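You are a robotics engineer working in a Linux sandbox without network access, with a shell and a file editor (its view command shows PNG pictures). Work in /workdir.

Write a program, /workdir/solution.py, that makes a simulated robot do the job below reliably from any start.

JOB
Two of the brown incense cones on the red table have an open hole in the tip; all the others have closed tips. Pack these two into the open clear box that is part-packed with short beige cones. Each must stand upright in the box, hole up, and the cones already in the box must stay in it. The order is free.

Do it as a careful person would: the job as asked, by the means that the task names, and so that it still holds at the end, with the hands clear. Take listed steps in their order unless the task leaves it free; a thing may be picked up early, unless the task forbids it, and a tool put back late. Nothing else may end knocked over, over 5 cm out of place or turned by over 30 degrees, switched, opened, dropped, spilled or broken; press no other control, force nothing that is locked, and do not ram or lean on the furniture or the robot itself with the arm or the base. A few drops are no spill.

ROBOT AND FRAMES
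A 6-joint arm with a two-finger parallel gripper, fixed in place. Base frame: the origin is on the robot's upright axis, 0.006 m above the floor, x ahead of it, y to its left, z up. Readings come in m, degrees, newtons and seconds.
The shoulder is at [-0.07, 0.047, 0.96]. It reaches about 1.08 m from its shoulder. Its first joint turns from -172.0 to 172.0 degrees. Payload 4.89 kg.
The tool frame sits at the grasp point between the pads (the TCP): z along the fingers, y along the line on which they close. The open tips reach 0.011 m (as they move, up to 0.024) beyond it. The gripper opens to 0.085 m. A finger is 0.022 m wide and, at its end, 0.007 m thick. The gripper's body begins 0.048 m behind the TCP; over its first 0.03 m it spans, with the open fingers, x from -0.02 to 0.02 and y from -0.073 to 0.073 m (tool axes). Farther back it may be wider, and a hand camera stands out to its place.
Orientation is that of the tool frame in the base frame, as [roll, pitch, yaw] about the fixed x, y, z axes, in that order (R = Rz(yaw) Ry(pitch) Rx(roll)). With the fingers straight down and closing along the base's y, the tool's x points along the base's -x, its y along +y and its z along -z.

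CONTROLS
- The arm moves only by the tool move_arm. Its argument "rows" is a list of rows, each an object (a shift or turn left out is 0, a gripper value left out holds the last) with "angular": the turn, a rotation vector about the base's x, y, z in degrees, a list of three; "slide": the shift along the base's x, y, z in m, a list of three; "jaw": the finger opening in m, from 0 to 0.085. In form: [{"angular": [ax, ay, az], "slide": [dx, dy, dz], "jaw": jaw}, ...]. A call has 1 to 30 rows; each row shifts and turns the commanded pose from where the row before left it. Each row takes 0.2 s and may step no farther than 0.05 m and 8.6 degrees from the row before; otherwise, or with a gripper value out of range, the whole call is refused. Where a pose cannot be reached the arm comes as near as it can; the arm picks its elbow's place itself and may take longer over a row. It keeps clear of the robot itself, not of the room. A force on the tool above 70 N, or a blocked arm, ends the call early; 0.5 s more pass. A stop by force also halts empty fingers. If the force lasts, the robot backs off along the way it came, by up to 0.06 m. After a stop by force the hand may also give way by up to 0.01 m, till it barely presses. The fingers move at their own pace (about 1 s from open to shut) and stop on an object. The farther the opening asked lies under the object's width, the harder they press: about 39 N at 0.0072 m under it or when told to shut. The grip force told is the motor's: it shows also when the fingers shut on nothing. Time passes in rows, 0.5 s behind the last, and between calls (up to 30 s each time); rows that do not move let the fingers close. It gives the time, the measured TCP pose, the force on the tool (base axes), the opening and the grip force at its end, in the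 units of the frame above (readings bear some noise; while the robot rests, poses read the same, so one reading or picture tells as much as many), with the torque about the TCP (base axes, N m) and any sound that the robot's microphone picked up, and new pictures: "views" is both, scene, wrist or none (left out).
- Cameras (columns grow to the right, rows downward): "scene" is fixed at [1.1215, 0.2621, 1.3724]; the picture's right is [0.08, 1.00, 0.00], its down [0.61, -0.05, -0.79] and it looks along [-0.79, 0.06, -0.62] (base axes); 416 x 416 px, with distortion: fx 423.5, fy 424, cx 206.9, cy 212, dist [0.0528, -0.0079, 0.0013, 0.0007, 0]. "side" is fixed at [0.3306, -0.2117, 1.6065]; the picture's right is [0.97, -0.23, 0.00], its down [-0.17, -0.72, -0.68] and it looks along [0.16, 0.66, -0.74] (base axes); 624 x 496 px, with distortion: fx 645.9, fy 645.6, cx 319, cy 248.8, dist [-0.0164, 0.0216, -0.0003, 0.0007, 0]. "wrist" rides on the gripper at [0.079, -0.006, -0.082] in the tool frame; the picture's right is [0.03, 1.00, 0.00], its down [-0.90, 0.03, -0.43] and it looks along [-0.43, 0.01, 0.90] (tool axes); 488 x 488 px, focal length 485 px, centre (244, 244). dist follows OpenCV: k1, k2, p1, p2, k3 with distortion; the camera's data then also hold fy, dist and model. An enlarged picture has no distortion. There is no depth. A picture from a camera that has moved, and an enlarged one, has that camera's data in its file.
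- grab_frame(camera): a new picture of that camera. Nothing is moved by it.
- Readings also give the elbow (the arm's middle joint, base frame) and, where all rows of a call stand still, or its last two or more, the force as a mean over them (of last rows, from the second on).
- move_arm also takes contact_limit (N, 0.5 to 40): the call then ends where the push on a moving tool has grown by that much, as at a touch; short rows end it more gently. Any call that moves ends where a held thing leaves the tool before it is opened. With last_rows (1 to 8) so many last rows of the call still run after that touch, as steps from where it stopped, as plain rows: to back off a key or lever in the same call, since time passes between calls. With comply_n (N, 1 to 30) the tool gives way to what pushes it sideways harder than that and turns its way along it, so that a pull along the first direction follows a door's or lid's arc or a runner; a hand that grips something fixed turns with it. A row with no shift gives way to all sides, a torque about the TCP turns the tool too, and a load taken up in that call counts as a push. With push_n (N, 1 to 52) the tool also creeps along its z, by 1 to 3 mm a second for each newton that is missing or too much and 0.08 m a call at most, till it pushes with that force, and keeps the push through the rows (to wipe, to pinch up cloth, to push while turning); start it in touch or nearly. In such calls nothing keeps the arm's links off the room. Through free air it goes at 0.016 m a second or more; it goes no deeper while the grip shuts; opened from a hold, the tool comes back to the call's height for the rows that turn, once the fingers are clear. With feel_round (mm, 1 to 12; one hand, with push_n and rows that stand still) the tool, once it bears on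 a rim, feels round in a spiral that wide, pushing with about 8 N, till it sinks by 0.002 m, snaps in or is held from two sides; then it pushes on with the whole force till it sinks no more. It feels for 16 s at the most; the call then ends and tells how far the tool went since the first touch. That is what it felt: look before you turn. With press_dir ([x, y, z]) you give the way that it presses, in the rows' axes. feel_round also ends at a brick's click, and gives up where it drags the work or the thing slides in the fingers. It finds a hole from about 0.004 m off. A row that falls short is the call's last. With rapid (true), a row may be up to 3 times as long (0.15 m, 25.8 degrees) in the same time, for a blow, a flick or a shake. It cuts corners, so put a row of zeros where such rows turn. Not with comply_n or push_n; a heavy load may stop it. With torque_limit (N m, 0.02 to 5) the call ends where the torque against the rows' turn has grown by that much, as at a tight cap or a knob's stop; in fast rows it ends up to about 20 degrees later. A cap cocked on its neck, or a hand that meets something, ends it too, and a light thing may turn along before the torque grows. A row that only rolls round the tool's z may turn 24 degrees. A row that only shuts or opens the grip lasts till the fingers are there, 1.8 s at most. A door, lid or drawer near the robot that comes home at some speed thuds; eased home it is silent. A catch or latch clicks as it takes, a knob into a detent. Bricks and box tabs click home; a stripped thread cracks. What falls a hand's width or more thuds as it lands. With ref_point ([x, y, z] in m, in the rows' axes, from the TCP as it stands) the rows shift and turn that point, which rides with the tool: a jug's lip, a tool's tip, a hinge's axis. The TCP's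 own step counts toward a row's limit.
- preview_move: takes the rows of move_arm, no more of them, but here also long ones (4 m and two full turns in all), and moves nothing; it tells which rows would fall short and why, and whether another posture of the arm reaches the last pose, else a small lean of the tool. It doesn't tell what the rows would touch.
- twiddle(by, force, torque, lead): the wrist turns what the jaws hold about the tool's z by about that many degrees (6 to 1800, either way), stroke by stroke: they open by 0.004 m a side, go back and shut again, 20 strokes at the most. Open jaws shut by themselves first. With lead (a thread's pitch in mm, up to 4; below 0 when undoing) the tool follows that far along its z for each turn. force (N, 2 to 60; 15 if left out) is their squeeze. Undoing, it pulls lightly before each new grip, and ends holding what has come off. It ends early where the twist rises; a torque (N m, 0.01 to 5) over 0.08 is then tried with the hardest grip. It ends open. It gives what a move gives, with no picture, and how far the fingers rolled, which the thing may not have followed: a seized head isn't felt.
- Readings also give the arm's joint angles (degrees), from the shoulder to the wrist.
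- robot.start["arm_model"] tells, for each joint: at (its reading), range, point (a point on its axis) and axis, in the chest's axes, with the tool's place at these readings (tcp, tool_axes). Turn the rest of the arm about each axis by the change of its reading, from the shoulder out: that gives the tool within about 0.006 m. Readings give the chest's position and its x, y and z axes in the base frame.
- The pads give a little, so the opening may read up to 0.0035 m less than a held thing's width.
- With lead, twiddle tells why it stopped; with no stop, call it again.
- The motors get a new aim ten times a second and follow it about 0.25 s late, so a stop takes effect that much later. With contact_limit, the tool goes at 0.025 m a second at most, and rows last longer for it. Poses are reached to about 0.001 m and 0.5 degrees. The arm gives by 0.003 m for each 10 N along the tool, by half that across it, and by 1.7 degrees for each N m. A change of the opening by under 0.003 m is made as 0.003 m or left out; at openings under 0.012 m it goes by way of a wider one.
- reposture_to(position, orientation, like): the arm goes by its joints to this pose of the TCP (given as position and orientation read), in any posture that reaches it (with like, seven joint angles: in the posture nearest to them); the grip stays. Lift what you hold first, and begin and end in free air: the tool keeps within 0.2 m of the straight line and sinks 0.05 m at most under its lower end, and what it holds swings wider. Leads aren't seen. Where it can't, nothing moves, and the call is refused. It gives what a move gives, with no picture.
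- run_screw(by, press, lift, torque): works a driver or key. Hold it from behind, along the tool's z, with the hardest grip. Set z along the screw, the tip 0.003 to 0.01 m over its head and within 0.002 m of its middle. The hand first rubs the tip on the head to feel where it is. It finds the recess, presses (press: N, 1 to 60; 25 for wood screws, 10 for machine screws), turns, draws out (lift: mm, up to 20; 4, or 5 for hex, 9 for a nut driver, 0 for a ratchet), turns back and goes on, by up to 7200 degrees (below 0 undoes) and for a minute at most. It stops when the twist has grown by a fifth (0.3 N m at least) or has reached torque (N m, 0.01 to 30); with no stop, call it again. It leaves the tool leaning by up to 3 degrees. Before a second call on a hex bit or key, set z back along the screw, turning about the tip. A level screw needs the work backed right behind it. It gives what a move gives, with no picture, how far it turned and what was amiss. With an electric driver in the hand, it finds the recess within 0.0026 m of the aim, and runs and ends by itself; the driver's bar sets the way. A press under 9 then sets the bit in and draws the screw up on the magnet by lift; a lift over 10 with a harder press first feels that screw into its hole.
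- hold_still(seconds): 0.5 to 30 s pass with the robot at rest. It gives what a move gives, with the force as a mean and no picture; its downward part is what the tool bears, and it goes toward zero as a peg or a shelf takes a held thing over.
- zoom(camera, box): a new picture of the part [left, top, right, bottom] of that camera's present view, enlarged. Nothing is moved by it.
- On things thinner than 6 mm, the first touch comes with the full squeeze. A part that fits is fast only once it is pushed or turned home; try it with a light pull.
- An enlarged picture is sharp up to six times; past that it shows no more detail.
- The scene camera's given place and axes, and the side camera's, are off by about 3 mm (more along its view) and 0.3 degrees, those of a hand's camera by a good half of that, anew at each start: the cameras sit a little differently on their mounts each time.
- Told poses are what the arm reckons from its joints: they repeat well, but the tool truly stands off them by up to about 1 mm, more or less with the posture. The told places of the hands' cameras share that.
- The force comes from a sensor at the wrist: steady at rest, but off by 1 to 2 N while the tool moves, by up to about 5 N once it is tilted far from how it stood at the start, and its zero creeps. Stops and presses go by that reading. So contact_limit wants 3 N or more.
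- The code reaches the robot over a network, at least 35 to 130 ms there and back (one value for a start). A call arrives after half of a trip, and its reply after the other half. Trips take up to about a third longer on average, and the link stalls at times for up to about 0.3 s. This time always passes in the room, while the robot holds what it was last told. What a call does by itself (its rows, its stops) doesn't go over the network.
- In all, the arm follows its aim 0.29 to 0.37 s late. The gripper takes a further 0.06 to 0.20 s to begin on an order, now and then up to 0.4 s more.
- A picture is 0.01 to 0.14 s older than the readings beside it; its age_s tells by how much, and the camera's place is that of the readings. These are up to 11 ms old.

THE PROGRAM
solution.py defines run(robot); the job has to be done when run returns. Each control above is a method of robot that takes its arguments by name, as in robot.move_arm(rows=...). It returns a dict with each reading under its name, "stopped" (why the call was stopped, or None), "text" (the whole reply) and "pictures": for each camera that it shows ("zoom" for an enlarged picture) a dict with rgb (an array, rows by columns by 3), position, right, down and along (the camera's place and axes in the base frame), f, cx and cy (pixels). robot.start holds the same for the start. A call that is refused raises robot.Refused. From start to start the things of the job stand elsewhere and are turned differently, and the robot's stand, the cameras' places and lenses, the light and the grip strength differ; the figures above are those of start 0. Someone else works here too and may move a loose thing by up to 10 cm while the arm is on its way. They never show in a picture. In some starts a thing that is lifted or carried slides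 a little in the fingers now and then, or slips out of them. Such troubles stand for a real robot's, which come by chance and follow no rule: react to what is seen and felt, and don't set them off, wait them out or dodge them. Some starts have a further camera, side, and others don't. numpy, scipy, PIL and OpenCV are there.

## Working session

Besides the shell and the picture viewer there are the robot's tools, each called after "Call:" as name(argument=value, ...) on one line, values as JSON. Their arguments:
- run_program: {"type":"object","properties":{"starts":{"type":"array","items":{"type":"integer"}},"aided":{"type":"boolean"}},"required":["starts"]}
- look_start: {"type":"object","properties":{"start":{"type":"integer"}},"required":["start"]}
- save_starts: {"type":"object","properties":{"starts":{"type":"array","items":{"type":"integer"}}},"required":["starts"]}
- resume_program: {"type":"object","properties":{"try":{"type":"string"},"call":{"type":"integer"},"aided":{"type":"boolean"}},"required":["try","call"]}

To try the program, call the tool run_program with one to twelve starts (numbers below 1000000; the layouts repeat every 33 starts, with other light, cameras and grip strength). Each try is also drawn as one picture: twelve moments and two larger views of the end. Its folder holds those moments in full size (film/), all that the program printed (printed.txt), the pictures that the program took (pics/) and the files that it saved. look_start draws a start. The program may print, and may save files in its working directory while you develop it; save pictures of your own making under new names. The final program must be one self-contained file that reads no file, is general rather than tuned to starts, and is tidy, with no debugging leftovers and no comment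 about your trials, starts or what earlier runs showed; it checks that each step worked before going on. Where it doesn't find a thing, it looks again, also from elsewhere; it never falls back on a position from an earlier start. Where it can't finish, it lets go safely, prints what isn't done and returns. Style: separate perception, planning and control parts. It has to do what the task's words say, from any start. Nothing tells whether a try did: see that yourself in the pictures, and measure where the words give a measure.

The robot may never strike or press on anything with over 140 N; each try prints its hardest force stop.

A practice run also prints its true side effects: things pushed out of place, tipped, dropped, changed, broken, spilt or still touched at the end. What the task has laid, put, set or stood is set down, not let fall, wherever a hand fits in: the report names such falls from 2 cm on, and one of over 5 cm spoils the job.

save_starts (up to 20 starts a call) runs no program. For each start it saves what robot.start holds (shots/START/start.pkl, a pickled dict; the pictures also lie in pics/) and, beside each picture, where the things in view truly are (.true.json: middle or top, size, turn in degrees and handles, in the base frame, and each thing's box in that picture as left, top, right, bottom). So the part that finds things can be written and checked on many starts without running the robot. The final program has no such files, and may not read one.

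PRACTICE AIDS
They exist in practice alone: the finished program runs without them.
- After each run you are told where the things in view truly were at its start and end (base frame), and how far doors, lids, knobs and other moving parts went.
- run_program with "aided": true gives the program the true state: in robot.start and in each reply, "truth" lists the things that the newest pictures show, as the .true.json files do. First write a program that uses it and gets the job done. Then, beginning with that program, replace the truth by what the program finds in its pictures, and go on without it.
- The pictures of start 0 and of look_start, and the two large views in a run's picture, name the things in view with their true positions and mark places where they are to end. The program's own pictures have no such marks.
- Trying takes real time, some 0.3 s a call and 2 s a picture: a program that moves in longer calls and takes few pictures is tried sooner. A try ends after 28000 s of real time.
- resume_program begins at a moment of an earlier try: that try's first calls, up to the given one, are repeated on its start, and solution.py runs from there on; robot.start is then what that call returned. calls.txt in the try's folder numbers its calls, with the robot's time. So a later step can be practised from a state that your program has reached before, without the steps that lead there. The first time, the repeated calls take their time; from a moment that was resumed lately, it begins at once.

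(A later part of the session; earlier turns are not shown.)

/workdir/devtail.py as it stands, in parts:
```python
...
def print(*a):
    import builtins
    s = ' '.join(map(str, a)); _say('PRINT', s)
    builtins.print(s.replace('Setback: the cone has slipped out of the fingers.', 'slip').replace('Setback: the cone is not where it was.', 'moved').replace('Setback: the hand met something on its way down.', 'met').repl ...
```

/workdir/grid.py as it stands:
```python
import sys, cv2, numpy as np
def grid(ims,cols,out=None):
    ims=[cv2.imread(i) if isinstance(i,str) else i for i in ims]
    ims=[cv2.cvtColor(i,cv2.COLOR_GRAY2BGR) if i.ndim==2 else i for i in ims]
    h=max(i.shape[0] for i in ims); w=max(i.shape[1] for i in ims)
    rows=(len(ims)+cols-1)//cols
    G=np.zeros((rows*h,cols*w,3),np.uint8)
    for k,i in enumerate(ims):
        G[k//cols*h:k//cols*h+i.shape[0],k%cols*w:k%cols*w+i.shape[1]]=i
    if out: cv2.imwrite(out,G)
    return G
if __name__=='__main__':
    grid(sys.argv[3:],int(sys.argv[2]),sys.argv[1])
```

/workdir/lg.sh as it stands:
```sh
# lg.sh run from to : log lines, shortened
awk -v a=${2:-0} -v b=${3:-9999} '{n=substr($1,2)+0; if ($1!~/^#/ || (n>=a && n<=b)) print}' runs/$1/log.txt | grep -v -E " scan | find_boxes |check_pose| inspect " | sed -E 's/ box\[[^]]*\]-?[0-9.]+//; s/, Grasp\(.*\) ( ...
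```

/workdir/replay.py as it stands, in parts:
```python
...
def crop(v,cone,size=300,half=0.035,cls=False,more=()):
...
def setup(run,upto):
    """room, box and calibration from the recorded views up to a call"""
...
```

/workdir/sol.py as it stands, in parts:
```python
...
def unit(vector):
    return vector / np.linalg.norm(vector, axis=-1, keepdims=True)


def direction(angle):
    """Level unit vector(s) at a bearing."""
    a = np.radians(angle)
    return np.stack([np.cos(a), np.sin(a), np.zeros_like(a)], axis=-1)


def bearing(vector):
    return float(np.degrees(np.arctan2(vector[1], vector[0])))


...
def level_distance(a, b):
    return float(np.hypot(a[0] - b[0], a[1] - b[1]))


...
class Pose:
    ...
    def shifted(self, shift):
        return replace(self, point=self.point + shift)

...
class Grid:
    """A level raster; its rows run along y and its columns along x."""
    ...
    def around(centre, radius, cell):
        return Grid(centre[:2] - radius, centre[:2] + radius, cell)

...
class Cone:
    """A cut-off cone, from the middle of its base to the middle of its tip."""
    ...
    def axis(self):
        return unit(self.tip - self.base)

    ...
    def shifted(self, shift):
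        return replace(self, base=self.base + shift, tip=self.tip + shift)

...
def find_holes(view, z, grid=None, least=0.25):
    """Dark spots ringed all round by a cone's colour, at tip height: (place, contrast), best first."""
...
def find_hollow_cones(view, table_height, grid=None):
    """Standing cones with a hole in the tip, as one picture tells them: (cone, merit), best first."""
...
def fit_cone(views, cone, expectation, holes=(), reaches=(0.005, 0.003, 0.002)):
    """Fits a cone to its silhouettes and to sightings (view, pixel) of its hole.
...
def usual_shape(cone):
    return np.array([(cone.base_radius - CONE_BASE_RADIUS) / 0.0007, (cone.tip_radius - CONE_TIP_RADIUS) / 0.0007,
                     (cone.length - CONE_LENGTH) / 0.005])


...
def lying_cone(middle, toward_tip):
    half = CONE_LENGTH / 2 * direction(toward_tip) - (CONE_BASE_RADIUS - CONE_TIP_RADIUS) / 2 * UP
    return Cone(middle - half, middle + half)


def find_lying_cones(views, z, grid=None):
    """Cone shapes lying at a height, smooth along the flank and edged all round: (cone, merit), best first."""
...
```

Call:
run_program(starts=[2,4,12,24,27,28], aided=true)

```text
start 2: the program ran to its end; ended at 314 s after 117 calls; force stops 0; side effects: none; picture: runs/031_start2/film.png
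truly, at the start (base frame, m): dark hollow-tipped incense cone middle [0.595, 0.695, 0.78], turned 39.0 degrees; open box top [0.67, 0.182, 0.762], turned -51.0 degrees; dark hollow-tipped incense cone middle [0.377, 0.489, 0.783], turned 118.0 degrees; mottled tan incense cone middle [0.539, 0.365, 0.776], turned -51.0 degrees; mottled tan incense cone middle [0.531, 0.386, 0.776], turned -51.0 degrees; mottled tan incense cone middle [0.571, 0.341, 0.781], turned -51.0 degrees; mottled tan incense cone middle [0.56, 0.362, 0.776], turned -51.0 degrees; mottled tan incense cone middle [0.539, 0.407, 0.781], turned -51.0 degrees; mottled tan incense cone middle [0.554, 0.39, 0.776], turned -51.0 degrees; mottled tan incense cone middle [0.583, 0.361, 0.781], turned -51.0 degrees; mottled tan incense cone middle [0.525, 0.426, 0.776], turned -51.0 degrees; mottled tan incense cone middle [0.573, 0.38, 0.776], turned -51.0 degrees; mottled tan incense cone middle [0.596, 0.342, 0.778], turned -51.0 degrees; mottled tan incense cone middle [0.561, 0.411, 0.776], turned -51.0 degrees; mottled tan incense cone middle [0.61, 0.323, 0.778], turned -51.0 degrees; mottled tan incense cone middle [0.548, 0.429, 0.776], turned -51.0 degrees
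truly, at the end (base frame, m): dark hollow-tipped incense cone middle [0.671, 0.14, 0.782], turned 47.0 degrees; open box top [0.67, 0.182, 0.762], turned -51.0 degrees; dark hollow-tipped incense cone middle [0.576, 0.262, 0.783], turned -61.0 degrees; mottled tan incense cone middle [0.61, 0.323, 0.778], turned -51.0 degrees; mottled tan incense cone middle [0.571, 0.341, 0.781], turned -51.0 degrees; short incense cone middle [0.627, 0.203, 0.776], turned -51.0 degrees; mottled tan incense cone middle [0.596, 0.342, 0.778], turned -51.0 degrees; short incense cone middle [0.644, 0.216, 0.776], turned -51.0 degrees; mottled tan incense cone middle [0.633, 0.326, 0.781], turned -51.0 degrees; short incense cone middle [0.662, 0.214, 0.782], turned -50.0 degrees; mottled tan incense cone middle [0.618, 0.344, 0.781], turned -51.0 degrees; short incense cone middle [0.663, 0.23, 0.779], turned -50.0 degrees; mottled tan incense cone middle [0.583, 0.361, 0.781], turned -51.0 degrees; short incense cone middle [0.639, 0.186, 0.778], turned -48.0 degrees; mottled tan incense cone middle [0.56, 0.362, 0.776], turned -51.0 degrees; mottled tan incense cone middle [0.605, 0.362, 0.777], turned -51.0 degrees
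moved DROP 2 [ -4.  -1. -15.] slip Setback: no free place shows in the box. Setback: no free place shows in the box. Setback: no free place shows in the box. Setback: no free place shows in the box. Setback: no free place shows in the box. Setback: no free place shows in the box. Setback: no free place shows in the box. Not done: 1 of 2 hollow cones are packed; too many attempts went wrong.

start 4: the program ran to its end; ended at 235 s after 85 calls; force stops 0; side effects: none; picture: runs/031_start4/film.png
truly, at the start (base frame, m): dark hollow-tipped incense cone middle [0.303, 0.705, 0.781], turned -96.0 degrees; open box top [0.663, 0.306, 0.763], turned -47.0 degrees; dark hollow-tipped incense cone middle [0.441, 0.563, 0.784], turned 26.0 degrees; mottled tan incense cone middle [0.466, 0.482, 0.777], turned -73.0 degrees; short incense cone middle [0.62, 0.323, 0.777], turned -47.0 degrees; mottled tan incense cone middle [0.546, 0.46, 0.782], turned -46.0 degrees; mottled tan incense cone middle [0.512, 0.481, 0.777], turned -46.0 degrees; short incense cone middle [0.632, 0.306, 0.779], turned -47.0 degrees; mottled tan incense cone middle [0.534, 0.479, 0.777], turned -46.0 degrees; short incense cone middle [0.635, 0.338, 0.777], turned -47.0 degrees; mottled tan incense cone middle [0.587, 0.445, 0.779], turned -46.0 degrees; short incense cone middle [0.653, 0.338, 0.784], turned -47.0 degrees; mottled tan incense cone middle [0.571, 0.463, 0.779], turned -46.0 degrees; mottled tan incense cone middle [0.484, 0.516, 0.782], turned -20.0 degrees; mottled tan incense cone middle [0.557, 0.481, 0.782], turned -46.0 degrees; short incense cone middle [0.649, 0.322, 0.776], turned -46.0 degrees
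truly, at the end (base frame, m): dark hollow-tipped incense cone middle [0.646, 0.286, 0.783], turned 135.0 degrees; open box top [0.663, 0.306, 0.763], turned -47.0 degrees; dark hollow-tipped incense cone middle [0.667, 0.266, 0.786], turned 24.0 degrees; short incense cone middle [0.653, 0.338, 0.783], turned -46.0 degrees; short incense cone middle [0.666, 0.322, 0.777], turned -47.0 degrees; short incense cone middle [0.681, 0.307, 0.779], turned -47.0 degrees; short incense cone middle [0.669, 0.338, 0.779], turned -47.0 degrees; short incense cone middle [0.653, 0.353, 0.78], turned -47.0 degrees; short incense cone middle [0.683, 0.323, 0.777], turned -47.0 degrees; short incense cone middle [0.695, 0.292, 0.779], turned -48.0 degrees; part-packed cone box middle [0.663, 0.306, 0.783], turned -47.0 degrees; short incense cone middle [0.635, 0.338, 0.777], turned -47.0 degrees; short incense cone middle [0.649, 0.321, 0.776], turned -46.0 degrees; short incense cone middle [0.697, 0.307, 0.776], turned -47.0 degrees; short incense cone middle [0.665, 0.306, 0.778], turned -47.0 degrees; short incense cone middle [0.679, 0.29, 0.78], turned -48.0 degrees
moved DROP 1 [ 9. 10. -5.] slip DONE

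start 12: the program ran to its end; ended at 331 s after 130 calls; force stops 0; side effects: none; picture: runs/031_start12/film.png
truly, at the start (base frame, m): dark hollow-tipped incense cone middle [0.283, 0.625, 0.785], turned -71.0 degrees; open box top [0.665, 0.221, 0.767], turned -35.0 degrees; dark hollow-tipped incense cone middle [0.425, 0.48, 0.788], turned 26.0 degrees; short incense cone middle [0.634, 0.215, 0.784], turned -35.0 degrees; short incense cone middle [0.701, 0.197, 0.784], turned -35.0 degrees; short incense cone middle [0.684, 0.209, 0.784], turned -36.0 degrees; part-packed cone box middle [0.665, 0.221, 0.787], turned -35.0 degrees; short incense cone middle [0.699, 0.214, 0.784], turned -35.0 degrees; short incense cone middle [0.619, 0.229, 0.781], turned -35.0 degrees; short incense cone middle [0.666, 0.222, 0.782], turned -35.0 degrees; short incense cone middle [0.682, 0.226, 0.784], turned -35.0 degrees; short incense cone middle [0.801, 0.13, 0.773], turned -175.0 degrees; short incense cone middle [0.79, 0.148, 0.773], turned -173.0 degrees; short incense cone middle [0.648, 0.234, 0.781], turned -34.0 degrees; short incense cone middle [0.665, 0.238, 0.781], turned -35.0 degrees; short incense cone middle [0.714, 0.215, 0.784], turned -35.0 degrees
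truly, at the end (base frame, m): dark hollow-tipped incense cone middle [0.673, 0.183, 0.787], turned -83.0 degrees; open box top [0.665, 0.221, 0.767], turned -35.0 degrees; dark hollow-tipped incense cone middle [0.658, 0.202, 0.79], turned -122.0 degrees; short incense cone middle [0.648, 0.25, 0.786], turned -33.0 degrees; short incense cone middle [0.619, 0.229, 0.781], turned -35.0 degrees; short incense cone middle [0.631, 0.247, 0.782], turned -35.0 degrees; short incense cone middle [0.634, 0.215, 0.784], turned -35.0 degrees; short incense cone middle [0.645, 0.265, 0.784], turned -35.0 degrees; short incense cone middle [0.648, 0.233, 0.781], turned -33.0 degrees; short incense cone middle [0.665, 0.239, 0.781], turned -33.0 degrees; short incense cone middle [0.664, 0.254, 0.783], turned -34.0 degrees; part-packed cone box middle [0.665, 0.221, 0.787], turned -35.0 degrees; short incense cone middle [0.683, 0.227, 0.784], turned -39.0 degrees; short incense cone middle [0.667, 0.223, 0.782], turned -33.0 degrees; mottled tan incense cone middle [0.581, 0.368, 0.783], turned -46.0 degrees; short incense cone middle [0.681, 0.242, 0.781], turned -35.0 degrees
moved DROP 1 [-12.   9.  -5.] slip DONE

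start 24: the program ran to its end; ended at 576 s after 183 calls; force stops 0; side effects: cone dark tipped; open box was pushed out of place; cone boxed was pushed out of place; cone dark was dropped, not set down; picture: runs/031_start24/film.png
truly, at the start (base frame, m): dark hollow-tipped incense cone middle [0.458, 0.496, 0.776], turned -44.0 degrees; open box top [0.694, 0.265, 0.758], turned -56.0 degrees; dark hollow-tipped incense cone middle [0.36, 0.671, 0.779], turned -23.0 degrees; pale slim incense cone middle [0.439, 0.58, 0.775], turned -52.0 degrees; pale slim incense cone middle [0.413, 0.623, 0.774], turned -48.0 degrees; pale slim incense cone middle [0.395, 0.644, 0.777], turned -48.0 degrees; pale slim incense cone middle [0.437, 0.611, 0.775], turned -48.0 degrees; pale slim incense cone middle [0.465, 0.587, 0.775], turned -48.0 degrees; mottled tan incense cone middle [0.529, 0.395, 0.772], turned -92.0 degrees; pale slim incense cone middle [0.492, 0.562, 0.776], turned -25.0 degrees; mottled tan incense cone middle [0.524, 0.496, 0.772], turned -48.0 degrees; pale slim incense cone middle [0.433, 0.632, 0.774], turned -48.0 degrees; mottled tan incense cone middle [0.541, 0.437, 0.772], turned -48.0 degrees; pale slim incense cone middle [0.417, 0.646, 0.774], turned -48.0 degrees; mottled tan incense cone middle [0.539, 0.479, 0.778], turned -48.0 degrees; pale slim incense cone middle [0.454, 0.629, 0.774], turned -48.0 degrees
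truly, at the end (base frame, m): dark hollow-tipped incense cone middle [0.609, 0.306, 0.778], turned -115.0 degrees; open box top [0.643, 0.335, 0.758], turned -119.0 degrees; dark hollow-tipped incense cone middle [0.608, 0.336, 0.767], turned -125.0 degrees; part-packed cone box middle [0.643, 0.335, 0.779], turned -119.0 degrees; short incense cone middle [0.631, 0.314, 0.776], turned -121.0 degrees; short incense cone middle [0.649, 0.316, 0.775], turned -121.0 degrees; short incense cone middle [0.633, 0.365, 0.775], turned -120.0 degrees; short incense cone middle [0.64, 0.299, 0.775], turned -121.0 degrees; short incense cone middle [0.643, 0.332, 0.774], turned -122.0 degrees; short incense cone middle [0.627, 0.292, 0.775], turned -120.0 degrees; short incense cone middle [0.659, 0.334, 0.773], turned -120.0 degrees; short incense cone middle [0.651, 0.353, 0.772], turned -118.0 degrees; short incense cone middle [0.669, 0.351, 0.773], turned -118.0 degrees; mottled tan incense cone middle [0.614, 0.398, 0.774], turned -48.0 degrees; short incense cone middle [0.648, 0.38, 0.773], turned -121.0 degrees; short incense cone middle [0.645, 0.285, 0.775], turned -121.0 degrees
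DROP 2 [ -8.   5. -13.] slip Setback: a cone is not seen standing where it was put. moved moved moved met met met met met Not done: 0 of 2 hollow cones are packed; too many attempts went wrong.

start 27: the program ran to its end; ended at 218 s after 81 calls; force stops 0; side effects: cone dark tipped; picture: runs/031_start27/film.png
truly, at the start (base frame, m): dark hollow-tipped incense cone middle [0.342, 0.524, 0.777], turned 56.0 degrees; open box top [0.641, 0.33, 0.759], turned -50.0 degrees; dark hollow-tipped incense cone middle [0.529, 0.744, 0.78], turned -101.0 degrees; pale slim incense cone middle [0.324, 0.667, 0.778], turned -45.0 degrees; pale slim incense cone middle [0.339, 0.59, 0.776], turned -13.0 degrees; pale slim incense cone middle [0.344, 0.647, 0.775], turned -45.0 degrees; pale slim incense cone middle [0.346, 0.67, 0.775], turned -45.0 degrees; pale slim incense cone middle [0.343, 0.692, 0.775], turned -45.0 degrees; clear box lid middle [0.328, 0.8, 0.81], turned -44.0 degrees; clear box lid middle [0.329, 0.8, 0.806], turned -44.0 degrees; pale slim incense cone middle [0.363, 0.657, 0.775], turned -45.0 degrees; pale slim incense cone middle [0.368, 0.636, 0.776], turned -45.0 degrees; clear box lid middle [0.329, 0.8, 0.802], turned -44.0 degrees; clear box lid middle [0.328, 0.8, 0.798], turned -43.0 degrees; pale slim incense cone middle [0.364, 0.683, 0.775], turned -45.0 degrees; clear box lid middle [0.329, 0.8, 0.794], turned -44.0 degrees
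truly, at the end (base frame, m): dark hollow-tipped incense cone middle [0.643, 0.289, 0.779], turned 40.0 degrees; open box top [0.641, 0.329, 0.759], turned -50.0 degrees; dark hollow-tipped incense cone middle [0.629, 0.33, 0.784], turned 62.0 degrees; short incense cone middle [0.959, 0.252, 0.836], turned -4.0 degrees; short incense cone middle [0.978, 0.272, 0.831], turned -17.0 degrees; short incense cone middle [0.974, 0.245, 0.828], turned -16.0 degrees; short incense cone middle [0.944, 0.232, 0.818], turned -114.0 degrees; short incense cone middle [0.955, 0.189, 0.831], turned 89.0 degrees; short incense cone middle [0.959, 0.251, 0.811], turned -177.0 degrees; short incense cone middle [0.983, 0.278, 0.817], turned -69.0 degrees; short incense cone middle [0.987, 0.218, 0.824], turned 156.0 degrees; short incense cone middle [0.955, 0.202, 0.817], turned -52.0 degrees; short incense cone middle [1.014, 0.24, 0.832], turned -27.0 degrees; short incense cone middle [0.989, 0.266, 0.81], turned 123.0 degrees; short incense cone middle [0.97, 0.225, 0.808], turned -57.0 degrees; short incense cone middle [0.969, 0.251, 0.799], turned -115.0 degrees
DROP 2 [-5.  2. -8.] slip Not done: 1 of 2 hollow cones are packed; no further hollow cone was found.

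start 28: the program ran to its end; ended at 181 s after 63 calls; force stops 0; side effects: none; picture: runs/031_start28/film.png
truly, at the start (base frame, m): dark hollow-tipped incense cone middle [0.351, 0.543, 0.77], turned -74.0 degrees; open box top [0.659, 0.234, 0.752], turned -63.0 degrees; dark hollow-tipped incense cone middle [0.505, 0.749, 0.773], turned -24.0 degrees; pale slim incense cone middle [0.34, 0.611, 0.768], turned -88.0 degrees; pale slim incense cone middle [0.439, 0.559, 0.769], turned -49.0 degrees; pale slim incense cone middle [0.389, 0.612, 0.768], turned -49.0 degrees; pale slim incense cone middle [0.413, 0.599, 0.769], turned -49.0 degrees; pale slim incense cone middle [0.467, 0.546, 0.77], turned -38.0 degrees; mottled tan incense cone middle [0.497, 0.483, 0.766], turned -49.0 degrees; pale slim incense cone middle [0.434, 0.596, 0.769], turned -49.0 degrees; pale slim incense cone middle [0.409, 0.62, 0.768], turned -49.0 degrees; mottled tan incense cone middle [0.512, 0.465, 0.772], turned -49.0 degrees; mottled tan incense cone middle [0.504, 0.444, 0.766], turned -49.0 degrees; pale slim incense cone middle [0.361, 0.642, 0.771], turned -35.0 degrees; pale slim incense cone middle [0.459, 0.592, 0.772], turned -49.0 degrees; pale slim incense cone middle [0.43, 0.617, 0.768], turned -49.0 degrees
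truly, at the end (base frame, m): dark hollow-tipped incense cone middle [0.659, 0.188, 0.772], turned -91.0 degrees; open box top [0.659, 0.234, 0.752], turned -63.0 degrees; dark hollow-tipped incense cone middle [0.647, 0.211, 0.775], turned 73.0 degrees; short incense cone middle [0.629, 0.242, 0.769], turned -63.0 degrees; short incense cone middle [0.658, 0.267, 0.773], turned -61.0 degrees; short incense cone middle [0.622, 0.262, 0.767], turned -63.0 degrees; part-packed cone box middle [0.659, 0.234, 0.773], turned -63.0 degrees; short incense cone middle [0.677, 0.23, 0.769], turned -63.0 degrees; short incense cone middle [0.667, 0.249, 0.767], turned -63.0 degrees; short incense cone middle [0.65, 0.252, 0.766], turned -61.0 degrees; short incense cone middle [0.661, 0.234, 0.768], turned -62.0 degrees; short incense cone middle [0.641, 0.273, 0.767], turned -62.0 degrees; short incense cone middle [0.67, 0.214, 0.77], turned -63.0 degrees; short incense cone middle [0.687, 0.212, 0.769], turned -63.0 degrees; short incense cone middle [0.68, 0.196, 0.769], turned -62.0 degrees; short incense cone middle [0.673, 0.263, 0.769], turned -62.0 degrees
DROP 1 [ 3. -3. -1.] slip DONE
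```

```bash
cd /workdir && sed -i 's/" scan | find_boxes /" scan | find_lying_cones | find_boxes /' lg.sh; sh lg.sh 031_start24 40 190 200 | grep -v "lying_cone -> None"
```

```text
#40 confirm_cone -> Cone(b=[359.9,673.3,757.4] d=[0.7,0.5,42.8] r=11.9/6.6) TRUE [360,671,779]t0 [689,226,778]t0
#41 t 112.1 [0.3616,0.6734,0.8139] jaw 0.0 w 0.0148 30.7 F [-0.2,-0.7,0.6] []
#42 slot -> [Pose([673,249,815] h=34 tilt=-4/-0),0.0002] 
#43 held_cone [Cone(b=[634.0,340.0,825.2] d=[0.8,-0.5,42.7] r=11.8/6.6),0.0105] -> Cone(b=[633.8,340.1,824.9] d=[1.0,-0.6,42.7] r=11.8/6.6) TRUE [632,339,847]t0 [689,226,778]t0
#43 slot -> [Pose([676,252,815] h=-146 tilt=-4/0),0.0003] 
#45 fit_box -> [Box([694.6,265.4,758.6] -56.1 0.999),[0.635]] TRUE [677,253,847]t1 [689,226,778]t0
PRINT DROP 2 [ -8. 5. -13.]
PRINT Setback: the cone has slipped out of the fingers.
#53 fit_box -> [Box([695.1,265.8,758.6] -56.2 0.999),[0.979,1.0,1.0,1.0]] TRUE [677,235,768]t97 [701,225,778]t0
#53 standing_cone -> None TRUE [677,235,768]t97 [701,225,778]t0
PRINT Setback: a cone is not seen standing where it was put.
#54 recover [a cone is not seen standing where it was put] -> None 
#58 lying_cone -> Cone(b=[667.2,255.3,774.6] d=[19.8,-38.7,-7.5] r=11.1/5.9) TRUE [677,235,768]t97 [701,225,778]t0
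#62 standing_cone -> Cone(b=[701.9,225.0,757.5] d=[4.0,2.2,41.5] r=11.5/6.6) TRUE [677,235,768]t97 [701,225,778]t0
#62 _fitting -> [] 
#62 _fitting -> [] 
#66 _fitting -> [] 
#66 _fitting -> [] 
#66 _fitting -> [] 
#66 _fitting -> [] 
#66 _fitting -> [] 
#66 _fitting -> [] 
#66 _fitting -> [] 
#66 _fitting -> [Grasp(Pose([667,239,789] h=-54 tilt=-30/14) o=42) +3581] 
#66 rest -> Pose([576,344,786] h=186 tilt=-30/14) 
#68 confirm_cone -> Cone(b=[665.1,256.5,774.5] d=[20.0,-38.5,-7.5] r=11.2/5.8) TRUE [677,235,768]t97 [701,225,778]t0
#69 confirm_cone -> None TRUE [677,235,768]t97 [701,225,778]t0
PRINT Setback: the cone is not where it was.
#72 recover [the cone is not where it was] -> None 
#76 lying_cone -> Cone(b=[667.0,255.2,774.1] d=[20.1,-39.1,-6.4] r=11.3/5.6) TRUE [677,235,768]t97 [701,225,778]t0
#80 standing_cone -> Cone(b=[701.8,224.9,757.5] d=[3.7,2.2,40.3] r=11.4/7.0) TRUE [677,235,768]t97 [701,225,778]t0
#80 _fitting -> [] 
#80 _fitting -> [] 
#84 _fitting -> [] 
#84 _fitting -> [] 
#84 _fitting -> [] 
#84 _fitting -> [] 
#84 _fitting -> [] 
#84 _fitting -> [] 
#84 _fitting -> [] 
#84 _fitting -> [Grasp(Pose([668,236,788] h=-56 tilt=-44/15) o=40) +2505] 
#84 rest -> Pose([417,532,783] h=-62 tilt=-44/15) 
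#86 confirm_cone -> Cone(b=[666.5,252.9,774.1] d=[20.2,-38.9,-6.6] r=11.1/5.3) TRUE [677,235,768]t97 [701,225,778]t0
#87 confirm_cone -> None TRUE [677,235,768]t97 [701,225,778]t0
PRINT Setback: the cone is not where it was.
#90 recover [the cone is not where it was] -> None 
#94 lying_cone -> Cone(b=[667.1,255.0,774.3] d=[19.9,-39.0,-6.7] r=11.3/5.6) TRUE [677,235,768]t97 [701,225,778]t0
#98 standing_cone -> Cone(b=[701.7,225.1,757.5] d=[3.7,2.1,41.4] r=11.4/6.8) TRUE [677,235,768]t97 [701,225,778]t0
#98 _fitting -> [] 
#98 _fitting -> [] 
#102 _fitting -> [] 
#102 _fitting -> [] 
#102 _fitting -> [] 
#102 _fitting -> [] 
#102 _fitting -> [] 
#102 _fitting -> [] 
#102 _fitting -> [] 
#102 _fitting -> [Grasp(Pose([669,230,789] h=-42 tilt=-33/14) o=38) +2521] 
#102 rest -> Pose([547,355,785] h=-67 tilt=-33/14) 
#104 confirm_cone -> None TRUE [677,235,768]t97 [701,225,778]t0
PRINT Setback: the cone is not where it was.
#106 recover [the cone is not where it was] -> None 
#110 lying_cone -> Cone(b=[666.9,255.1,774.7] d=[19.8,-38.8,-6.8] r=11.2/5.8) TRUE [677,235,768]t97 [701,225,778]t0
#114 standing_cone -> Cone(b=[701.3,224.8,757.4] d=[3.9,2.4,41.9] r=11.5/6.5) TRUE [677,235,768]t97 [701,225,778]t0
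#114 _fitting -> [] 
#114 _fitting -> [] 
#118 _fitting -> [] 
#118 _fitting -> [] 
#118 _fitting -> [] 
#118 _fitting -> [] 
#118 _fitting -> [] 
#118 _fitting -> [] 
#118 _fitting -> [] 
#118 _fitting -> [Grasp(Pose([669,230,789] h=138 tilt=33/-14) o=46) +2657] 
#118 rest -> Pose([598,343,785] h=50 tilt=33/-14) 
#121 confirm_cone -> Cone(b=[666.1,254.4,774.7] d=[20.0,-38.8,-6.8] r=11.3/5.9) TRUE [677,235,768]t97 [701,225,778]t0
#122 confirm_cone -> Cone(b=[666.3,254.3,774.7] d=[20.1,-38.8,-6.8] r=11.3/5.9) TRUE [677,235,768]t97 [701,225,778]t0
#123 confirm_cone -> Cone(b=[666.0,254.0,774.6] d=[20.2,-38.7,-6.7] r=11.3/6.0) TRUE [677,235,767]t97 [701,225,778]t0
#124 t 413.8 [0.6713,0.2292,0.7865] jaw None w 0.0472 0.0 F [-0.1,-0.2,2.5] row 6: touch
#126 t 417.4 [0.6687,0.2291,0.7902] jaw 0.0 w 0.0184 31.0 F [1.1,-0.5,3.8] []
#127 rest -> Pose([571,326,787] h=4 tilt=33/-14) 
#129 held_cone [Cone(b=[588.4,325.4,836.7] d=[-43.2,-6.3,-6.7] r=11.3/5.9),0.0274] -> Cone(b=[589.0,326.1,837.1] d=[-43.3,-6.0,-6.7] r=11.2/5.8) TRUE [550,299,841]t5 [571,320,831]t96
#129 rest -> Pose([600,342,786] h=50 tilt=33/-14) 
#132 t 441.5 [0.5982,0.3415,0.7911] jaw None w 0.0176 30.4 F [-0.1,0.0,1.7] row 15: touch
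#139 lying_cone -> Cone(b=[620.5,354.9,772.3] d=[-25.9,-35.6,-5.0] r=11.3/5.9) TRUE [608,336,767]t98 [609,306,778]t0
#139 _fitting -> [] 
#139 _fitting -> [Grasp(Pose([608,342,788] h=54 tilt=0/-7) o=25) +71] 
#139 rest -> Pose([488,438,784] h=63 tilt=-0/-7) 
#141 confirm_cone -> Cone(b=[620.3,355.0,772.3] d=[-25.9,-35.5,-5.0] r=11.4/6.0) TRUE [608,336,767]t98 [609,306,778]t0
#142 t 465.7 [0.6074,0.3418,0.8275] jaw None w 0.0252 0.0 F [0.1,-0.5,1.5] row 8: touch
PRINT Setback: the hand met something on its way down.
#145 recover [the hand met something on its way down] -> None 
#149 lying_cone -> Cone(b=[620.3,355.0,772.9] d=[-25.8,-35.4,-5.0] r=11.3/5.7) TRUE [608,336,767]t98 [609,306,778]t0
#149 _fitting -> [] 
#149 _fitting -> [Grasp(Pose([604,342,789] h=52 tilt=14/-14) o=24) +89] 
#149 rest -> Pose([422,535,784] h=43 tilt=14/-14) 
#151 confirm_cone -> Cone(b=[620.2,354.8,772.9] d=[-25.8,-35.5,-5.0] r=11.2/5.6) TRUE [608,336,767]t98 [609,306,778]t0
#152 t 491.0 [0.604,0.3427,0.8305] jaw None w 0.0232 0.0 F [-0.2,-0.4,1.8] row 8: touch
PRINT Setback: the hand met something on its way down.
#155 recover [the hand met something on its way down] -> None 
#159 lying_cone -> Cone(b=[620.5,354.7,774.1] d=[-25.7,-35.2,-7.5] r=11.2/5.8) TRUE [608,336,767]t98 [609,306,778]t0
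#159 _fitting -> [] 
#159 _fitting -> [Grasp(Pose([604,342,789] h=-128 tilt=-14/14) o=28) +83] 
#159 rest -> Pose([490,439,785] h=183 tilt=-14/14) 
#161 confirm_cone -> Cone(b=[620.5,355.9,774.1] d=[-25.6,-35.2,-7.6] r=11.3/5.9) TRUE [608,336,767]t98 [609,306,778]t0
#162 t 520.4 [0.6037,0.3412,0.8304] jaw None w 0.0284 0.2 F [-0.3,0.4,1.2] row 8: touch
PRINT Setback: the hand met something on its way down.
#165 recover [the hand met something on its way down] -> None 
#169 lying_cone -> Cone(b=[621.1,355.3,773.8] d=[-25.5,-35.3,-7.3] r=11.3/5.8) TRUE [608,336,767]t98 [609,306,778]t0
#169 _fitting -> [] 
#169 _fitting -> [Grasp(Pose([609,349,789] h=52 tilt=14/-14) o=30) +89] 
#169 rest -> Pose([496,441,785] h=18 tilt=14/-14) 
#171 confirm_cone -> Cone(b=[620.2,355.0,773.9] d=[-25.5,-35.5,-7.3] r=11.3/5.9) TRUE [608,336,767]t98 [609,306,778]t0
#172 t 550.1 [0.6082,0.349,0.8305] jaw None w 0.03 0.0 F [0.4,-0.2,1.4] row 8: touch
PRINT Setback: the hand met something on its way down.
#175 recover [the hand met something on its way down] -> None 
#179 lying_cone -> Cone(b=[620.6,354.9,773.2] d=[-25.6,-35.4,-6.3] r=11.2/5.8) TRUE [608,336,767]t98 [609,306,778]t0
#179 _fitting -> [] 
#179 _fitting -> [Grasp(Pose([601,337,787] h=54 tilt=0/-14) o=27) +77] 
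#179 rest -> Pose([482,434,783] h=48 tilt=0/-14) 
#181 confirm_cone -> Cone(b=[620.9,354.9,773.2] d=[-25.4,-35.5,-6.3] r=11.2/5.5) TRUE [608,336,767]t98 [609,306,778]t0
#182 t 574.8 [0.6005,0.3378,0.8287] jaw None w 0.0276 0.0 F [0.1,-0.1,1.2] row 8: touch
PRINT Setback: the hand met something on its way down.
PRINT Not done: 0 of 2 hollow cones are packed; too many attempts went wrong.
END 576.2 [608,336,767]t98 [609,306,778]t0
```

```bash
cd /workdir && sh lg.sh 031_start2 50 190 200 | grep -v "lying_cone -> None" | tail -42 | head -30; echo; sh lg.sh 031_start27 36 190 200
```

```text
#76 fit_box -> [Box([670.1,181.1,760.9] -51.2 0.990),[0.833]] TRUE [653,168,849]t1 [671,140,782]t0
PRINT DROP 2 [ -4. -1. -15.]
PRINT Setback: the cone has slipped out of the fingers.
#84 fit_box -> [Box([670.1,181.6,760.9] -51.2 0.990),[1.0,1.0,1.0,1.0]] TRUE [651,166,785]t0 [671,140,782]t0
#84 standing_cone -> Cone(b=[670.9,140.8,761.5] d=[-1.6,4.4,41.3] r=11.4/6.5) TRUE [651,166,785]t0 [671,140,782]t0
#84 recover [the cone has slipped out of the fingers] -> None 
#88 standing_cone -> Cone(b=[651.2,166.1,760.0] d=[1.3,0.2,45.8] r=11.0/6.3) TRUE [651,166,785]t0 [671,140,782]t0
#88 _fitting -> [Grasp(Pose([657,179,817] h=71 tilt=44/0) o=30) +387] 
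#90 confirm_cone -> Cone(b=[651.0,165.1,760.0] d=[1.3,0.3,45.8] r=11.3/6.3) TRUE [651,166,785]t0 [671,140,782]t0
#91 confirm_cone -> Cone(b=[651.0,165.1,760.0] d=[1.3,0.3,45.8] r=11.5/6.3) TRUE [651,166,785]t0 [671,140,782]t0
#92 confirm_cone -> Cone(b=[650.8,165.2,760.0] d=[1.3,0.2,45.8] r=11.5/6.3) TRUE [651,166,785]t0 [671,140,782]t0
#93 t 260.2 [0.6556,0.1788,0.8133] jaw 0.0 w 0.0152 28.0 F [-0.9,-1.2,1.3] []
#94 slot -> [Pose([661,174,814] h=39 tilt=44/0),-0.0007] 
#94 rest -> Pose([583,278,812] h=74 tilt=44/0) 
#95 held_cone [Cone(b=[576.3,265.1,822.8] d=[1.3,0.3,45.8] r=11.5/6.3),0.0125] -> Cone(b=[576.3,265.3,822.8] d=[1.3,-0.1,45.8] r=11.5/6.3) TRUE [577,266,848]t1 [671,140,782]t0
#95 rest -> Pose([583,278,812] h=74 tilt=44/0) 
#98 t 272.2 [0.5815,0.2791,0.8113] jaw None w 0.0152 27.6 F [-0.7,-1.2,1.4] row 16: touch
#105 standing_cone -> Cone(b=[577.7,265.8,759.6] d=[0.9,0.4,43.5] r=11.4/6.2) TRUE [577,266,783]t0 [671,140,782]t0
#105 _fitting -> [Grasp(Pose([579,266,818] h=21 tilt=0/0) o=31) +3] 
#107 confirm_cone -> Cone(b=[578.0,266.1,759.7] d=[0.6,0.2,43.5] r=11.5/6.2) TRUE [577,266,783]t0 [671,140,782]t0
#108 confirm_cone -> Cone(b=[578.0,266.2,759.7] d=[0.4,0.1,43.4] r=11.8/6.1) TRUE [577,266,783]t0 [671,140,782]t0
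#109 confirm_cone -> Cone(b=[578.3,266.1,759.7] d=[0.3,-0.0,43.3] r=11.9/6.0) TRUE [577,266,783]t0 [671,140,782]t0
#110 t 298.3 [0.5785,0.264,0.8177] jaw 0.0 w 0.0144 27.8 F [-0.7,0.2,0.0] []
PRINT Setback: no free place shows in the box.
#111 recover [no free place shows in the box] -> None 
PRINT Setback: no free place shows in the box.
#111 recover [no free place shows in the box] -> None 
PRINT Setback: no free place shows in the box.
#111 recover [no free place shows in the box] -> None 
PRINT Setback: no free place shows in the box.

#37 confirm_cone -> Cone(b=[529.1,743.7,757.4] d=[0.9,-0.8,44.2] r=11.7/6.4) TRUE [529,744,780]t0 [643,289,779]t0
#38 confirm_cone -> Cone(b=[529.7,744.0,757.4] d=[0.7,-0.9,44.1] r=11.9/6.2) TRUE [529,744,780]t0 [643,289,779]t0
#39 confirm_cone -> Cone(b=[529.5,744.2,757.5] d=[0.6,-0.9,44.1] r=12.1/6.0) TRUE [529,744,780]t0 [643,289,779]t0
#40 t 105.7 [0.5302,0.7423,0.8163] jaw 0.0 w 0.0141 39.2 F [-0.3,0.0,0.2] []
#41 slot -> [Pose([621,312,818] h=-132 tilt=0/0),-0.0007] 
#43 held_cone [Cone(b=[620.9,308.9,825.1] d=[-0.9,0.8,44.1] r=11.9/6.2),0.0095] -> Cone(b=[620.5,307.9,825.6] d=[-0.7,1.9,44.1] r=11.8/6.2) TRUE [621,309,848]t2 [643,289,779]t0
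#43 slot -> [Pose([623,313,817] h=-140 tilt=0/0),0.0001] 
#44 fit_box -> [Box([641.4,328.9,758.7] -50.2 0.998),[0.75]] TRUE [623,310,848]t2 [643,289,779]t0
PRINT DROP 2 [-5. 2. -8.]
PRINT Setback: the cone has slipped out of the fingers.
#52 fit_box -> [Box([641.3,329.0,758.7] -50.0 0.998),[0.969,0.958,0.969,0.958]] TRUE [629,330,784]t42 [643,289,779]t0
#52 standing_cone -> Cone(b=[643.7,288.0,759.1] d=[-1.2,4.7,41.2] r=11.5/6.7) TRUE [629,330,784]t42 [643,289,779]t0
#52 recover [the cone has slipped out of the fingers] -> None 
#56 lying_cone -> None TRUE [629,330,784]t42 [643,289,779]t0
#73 standing_cone -> None TRUE [629,330,784]t42 [643,289,779]t0
PRINT Not done: 1 of 2 hollow cones are packed; no further hollow cone was found.
END 217.9 [629,330,784]t42 [643,289,779]t0
```

```bash
cd /workdir && cat > t8.py <<'E'
from replay import *
import time
st,rec,V,box,room,pl=setup('031_start27',73)
vs=[V[i] for i in (70,71,72,73)]
G=S.Grid.around(np.array([.629,.330]),.05,.0006)
for v in vs+[V[i] for i in sorted(V) if 46<i<53]: print([(np.round(c.tip*1e3),round(m,2)) for c,m in S.find_hollow_cones(v,room.height,G)],[(np.round(p*1e3),round(m,2)) for p,m in S.find_holes(v,room.height+.039,G)[:3]])
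g=S.Cone(np.array([.629,.330,.762]),np.array([.629,.330,.805]))
cv2.imwrite('my/g.png',np.hstack([crop(v,g,half=.045) for v in vs]))
E
python3 t8.py
```

```text
[] []
[(array([641., 292., 800.]), 0.41)] [(array([641., 292., 796.]), 0.72), (array([670., 301., 796.]), 0.4)]
[] []
[(array([667., 302., 800.]), 0.29)] [(array([667., 302., 796.]), 0.58)]
[(array([643., 291., 800.]), 0.75)] [(array([643., 291., 796.]), 1.46), (array([656., 340., 796.]), 0.59), (array([661., 318., 796.]), 0.56)]
[(array([644., 292., 800.]), 0.79)] [(array([644., 292., 796.]), 1.6), (array([649., 335., 796.]), 0.65), (array([643., 355., 796.]), 0.59)]
[(array([643., 293., 800.]), 0.5)] [(array([643., 293., 796.]), 0.92), (array([649., 332., 796.]), 0.75), (array([645., 355., 796.]), 0.74)]
[(array([642., 291., 800.]), 0.58)] [(array([642., 291., 796.]), 0.94), (array([671., 326., 796.]), 0.73), (array([646., 357., 796.]), 0.72)]
[(array([644., 292., 800.]), 0.7)] [(array([644., 292., 796.]), 1.31), (array([636., 342., 796.]), 0.62), (array([670., 326., 796.]), 0.61)]
```

View /workdir/my/g.png

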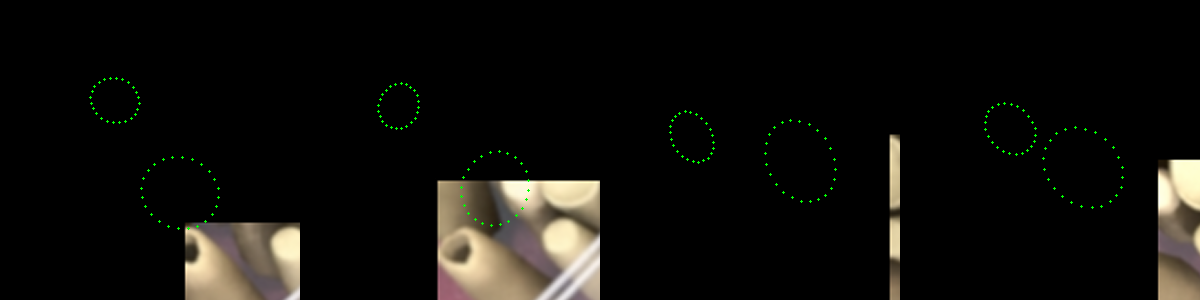

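```bash
cd /workdir && sed -i 's/(70,71,72,73)/(50,51,52,53)/; /^for v in vs+/d' t8.py && python3 t8.py
```

```text
(no output)
```

View /workdir/my/g.png

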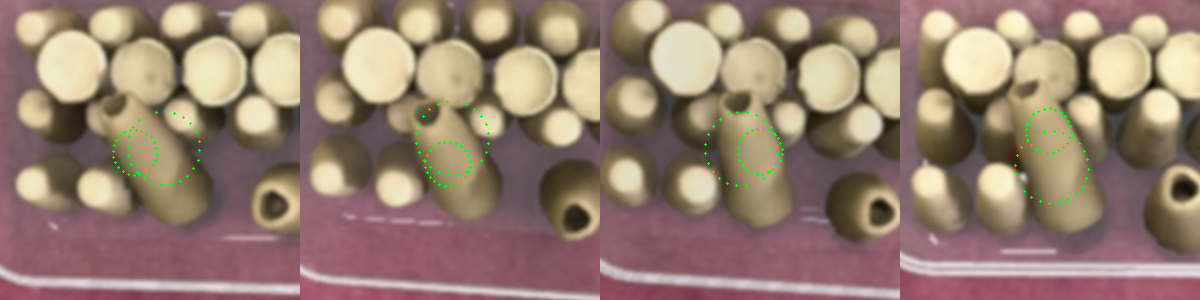

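```bash
cd /workdir && grep -E "^#(4[6-9]|5[0-6]) " runs/031_start27/log.txt | grep -E "inspect|scan" | cut -c1-200; cat > t8.py <<'E'
from replay import *
import time
st,rec,V,box,room,pl=setup('031_start27',73)
T=np.array([.629,.330,.784])
for i in sorted(V):
    if 46<i<57: print(i,[(np.round(c.middle*1e3),round(S.bearing(c.axis)),round(m,2)) for c,m in S.find_lying_cones([V[i]],room.height+.0118) if S.level_distance(c.middle,T)<.04])
vs=[V[i] for i in (49,50,51,52)]
G=S.Grid.around(T,.06,.0015)
F=[it for rise in np.arange(.009,.048,.006) for it in S.find_lying_cones(vs,room.height+rise,G)]
print([(np.round(c.middle*1e3),round(S.bearing(c.axis)),round(m,2)) for c,m in F])
E
python3 t8.py
```

```text
#48 scan [[0.619, 0.314, 0.877]] -> None (1.1s) 
#56 inspect [Cone(b=[614.6, 312.4, 771.3] d=[27.6, 32.9, -5.6] r=11.8/6.2)] -> None (1.3s) 
48 [(array([628., 329., 768.]), 50, 0.85)]
49 [(array([628., 328., 768.]), 60, 0.9)]
50 [(array([624., 328., 768.]), 80, 0.84)]
51 []
52 [(array([628., 325., 768.]), 60, 0.78)]
53 [(array([629., 329., 768.]), 50, 0.88)]
54 [(array([625., 328., 768.]), 80, 0.83)]
55 []
56 [(array([630., 325., 768.]), 50, 0.83)]
[]
```

```bash
cd /workdir && cat > t8.py <<'E'
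from replay import *
import time
st,rec,V,box,room,pl=setup('031_start27',73)
T=np.array([.629,.330,.784]); H=room.height
lead=S.lying_cone(np.array([.628,.329,.768]),50.)
vs=[V[i] for i in (53,54,55,56)]
S.Cone.lying=property(lambda c:c.slant>11)
R=[]
for slope in (-40,-20,20,40):
    half=S.CONE_LENGTH/2*S.unit(S.direction(S.bearing(lead.axis))+np.tan(np.radians(slope))*S.UP)
    g=S.Cone(lead.middle-half,lead.middle+half); g=g.shifted((H-g.lowest)*S.UP)
    def lying(c): return np.r_[S.usual_shape(c),min(c.lowest-H,0)/.0005,(c.axis[2]-g.axis[2])/.1]
    for reaches in ((.004,.003,.002),(.007,.005,.004,.003,.002)):
        c,s=S.fit_cone(vs,g,lying,reaches=reaches); print(slope,len(reaches),round(s,2),round(c.slant),c.middle*1e3,round(c.length*1e3,1),round(c.base_radius*1e3,1),round(c.tip_radius*1e3,1)); R.append((s,c))
c=max(R,key=lambda r:r[0])[1]
cv2.imwrite('my/g.png',np.hstack([crop(v,c,half=.045) for v in vs]))
E
python3 t8.py; cat t3.py | head -40; ls my/*.pkl
```

```text
-40 3 0.49 117 [628.7 328.5 773.6] 39.5 10.6 8.6
-40 5 0.53 115 [628.6 328.4 774.6] 39.5 10.5 8.5
-20 3 0.49 103 [628.8 328.  776.8] 39.3 10.7 8.0
-20 5 0.51 103 [628.5 328.  776.8] 39.0 10.6 8.3
20 3 0.82 40 [628.2 329.2 786. ] 45.5 11.0 6.3
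20 5 0.8 40 [628.2 329.2 786.2] 46.1 11.0 6.3
40 3 0.86 39 [627.2 327.1 783.3] 38.9 11.1 6.9
40 5 0.86 38 [627.2 326.9 783.5] 38.9 11.0 6.8
from t2 import *
def f(it):
    V=views_of(it); r=S.measure_lying_cone(V,S.Cone(it['lead'][0],it['lead'][0]+it['lead'][1]),it['height'])
    if not r: return f"{it['run'][1:]:12s}{it['n']:4d} none",None
    c,sup,m,g0=r; e=np.round((c.middle-it['t'])*1e3).astype(int) if it['t'] is not None else 'FALSE '+str(np.round(c.middle[:2],2).tolist())
    g=S.Grid.around(c.middle,.035,.0004)
    return f"{it['run'][1:]:12s}{it['n']:4d} m{m:.2f} s{sup:.2f} r{c.base_radius*1e3:.1f}/{c.tip_radius*1e3:.1f} L{c.length*1e3:.1f} low{(c.lowest-it['height'])*1e3:.1f} sl{c.slant:.0f} {e}",outline(ortho(V[1],g,c.middle[2],125),g,c)
with Pool(2) as p: R=p.map(f,cases())
print('\n'.join(r[0] for r in R))
ims=[r[1] for r in R if r[1] is not None]; ims+=[ims[0]*0]*(-len(ims)%8)
cv2.imwrite('my/g.png',np.vstack([np.hstack(ims[i:i+8]) for i in range(0,len(ims),8)]))
my/ly_010_start10.pkl
my/ly_010_start7.pkl
my/ly_011_start10.pkl
my/ly_011_start20.pkl
my/ly_011_start7.pkl
my/ly_014_start10.pkl
my/ly_014_start26.pkl
my/ly_014_start8.pkl
my/ly_018_start10.pkl
my/ly_018_start20.pkl
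my/ly_018_start26.pkl
my/ly_018_start8.pkl
my/ly_019_start22.pkl
my/ly_019_start23.pkl
my/ly_019_start29.pkl
my/ly_019_start3.pkl
my/ly_019_start32.pkl
```

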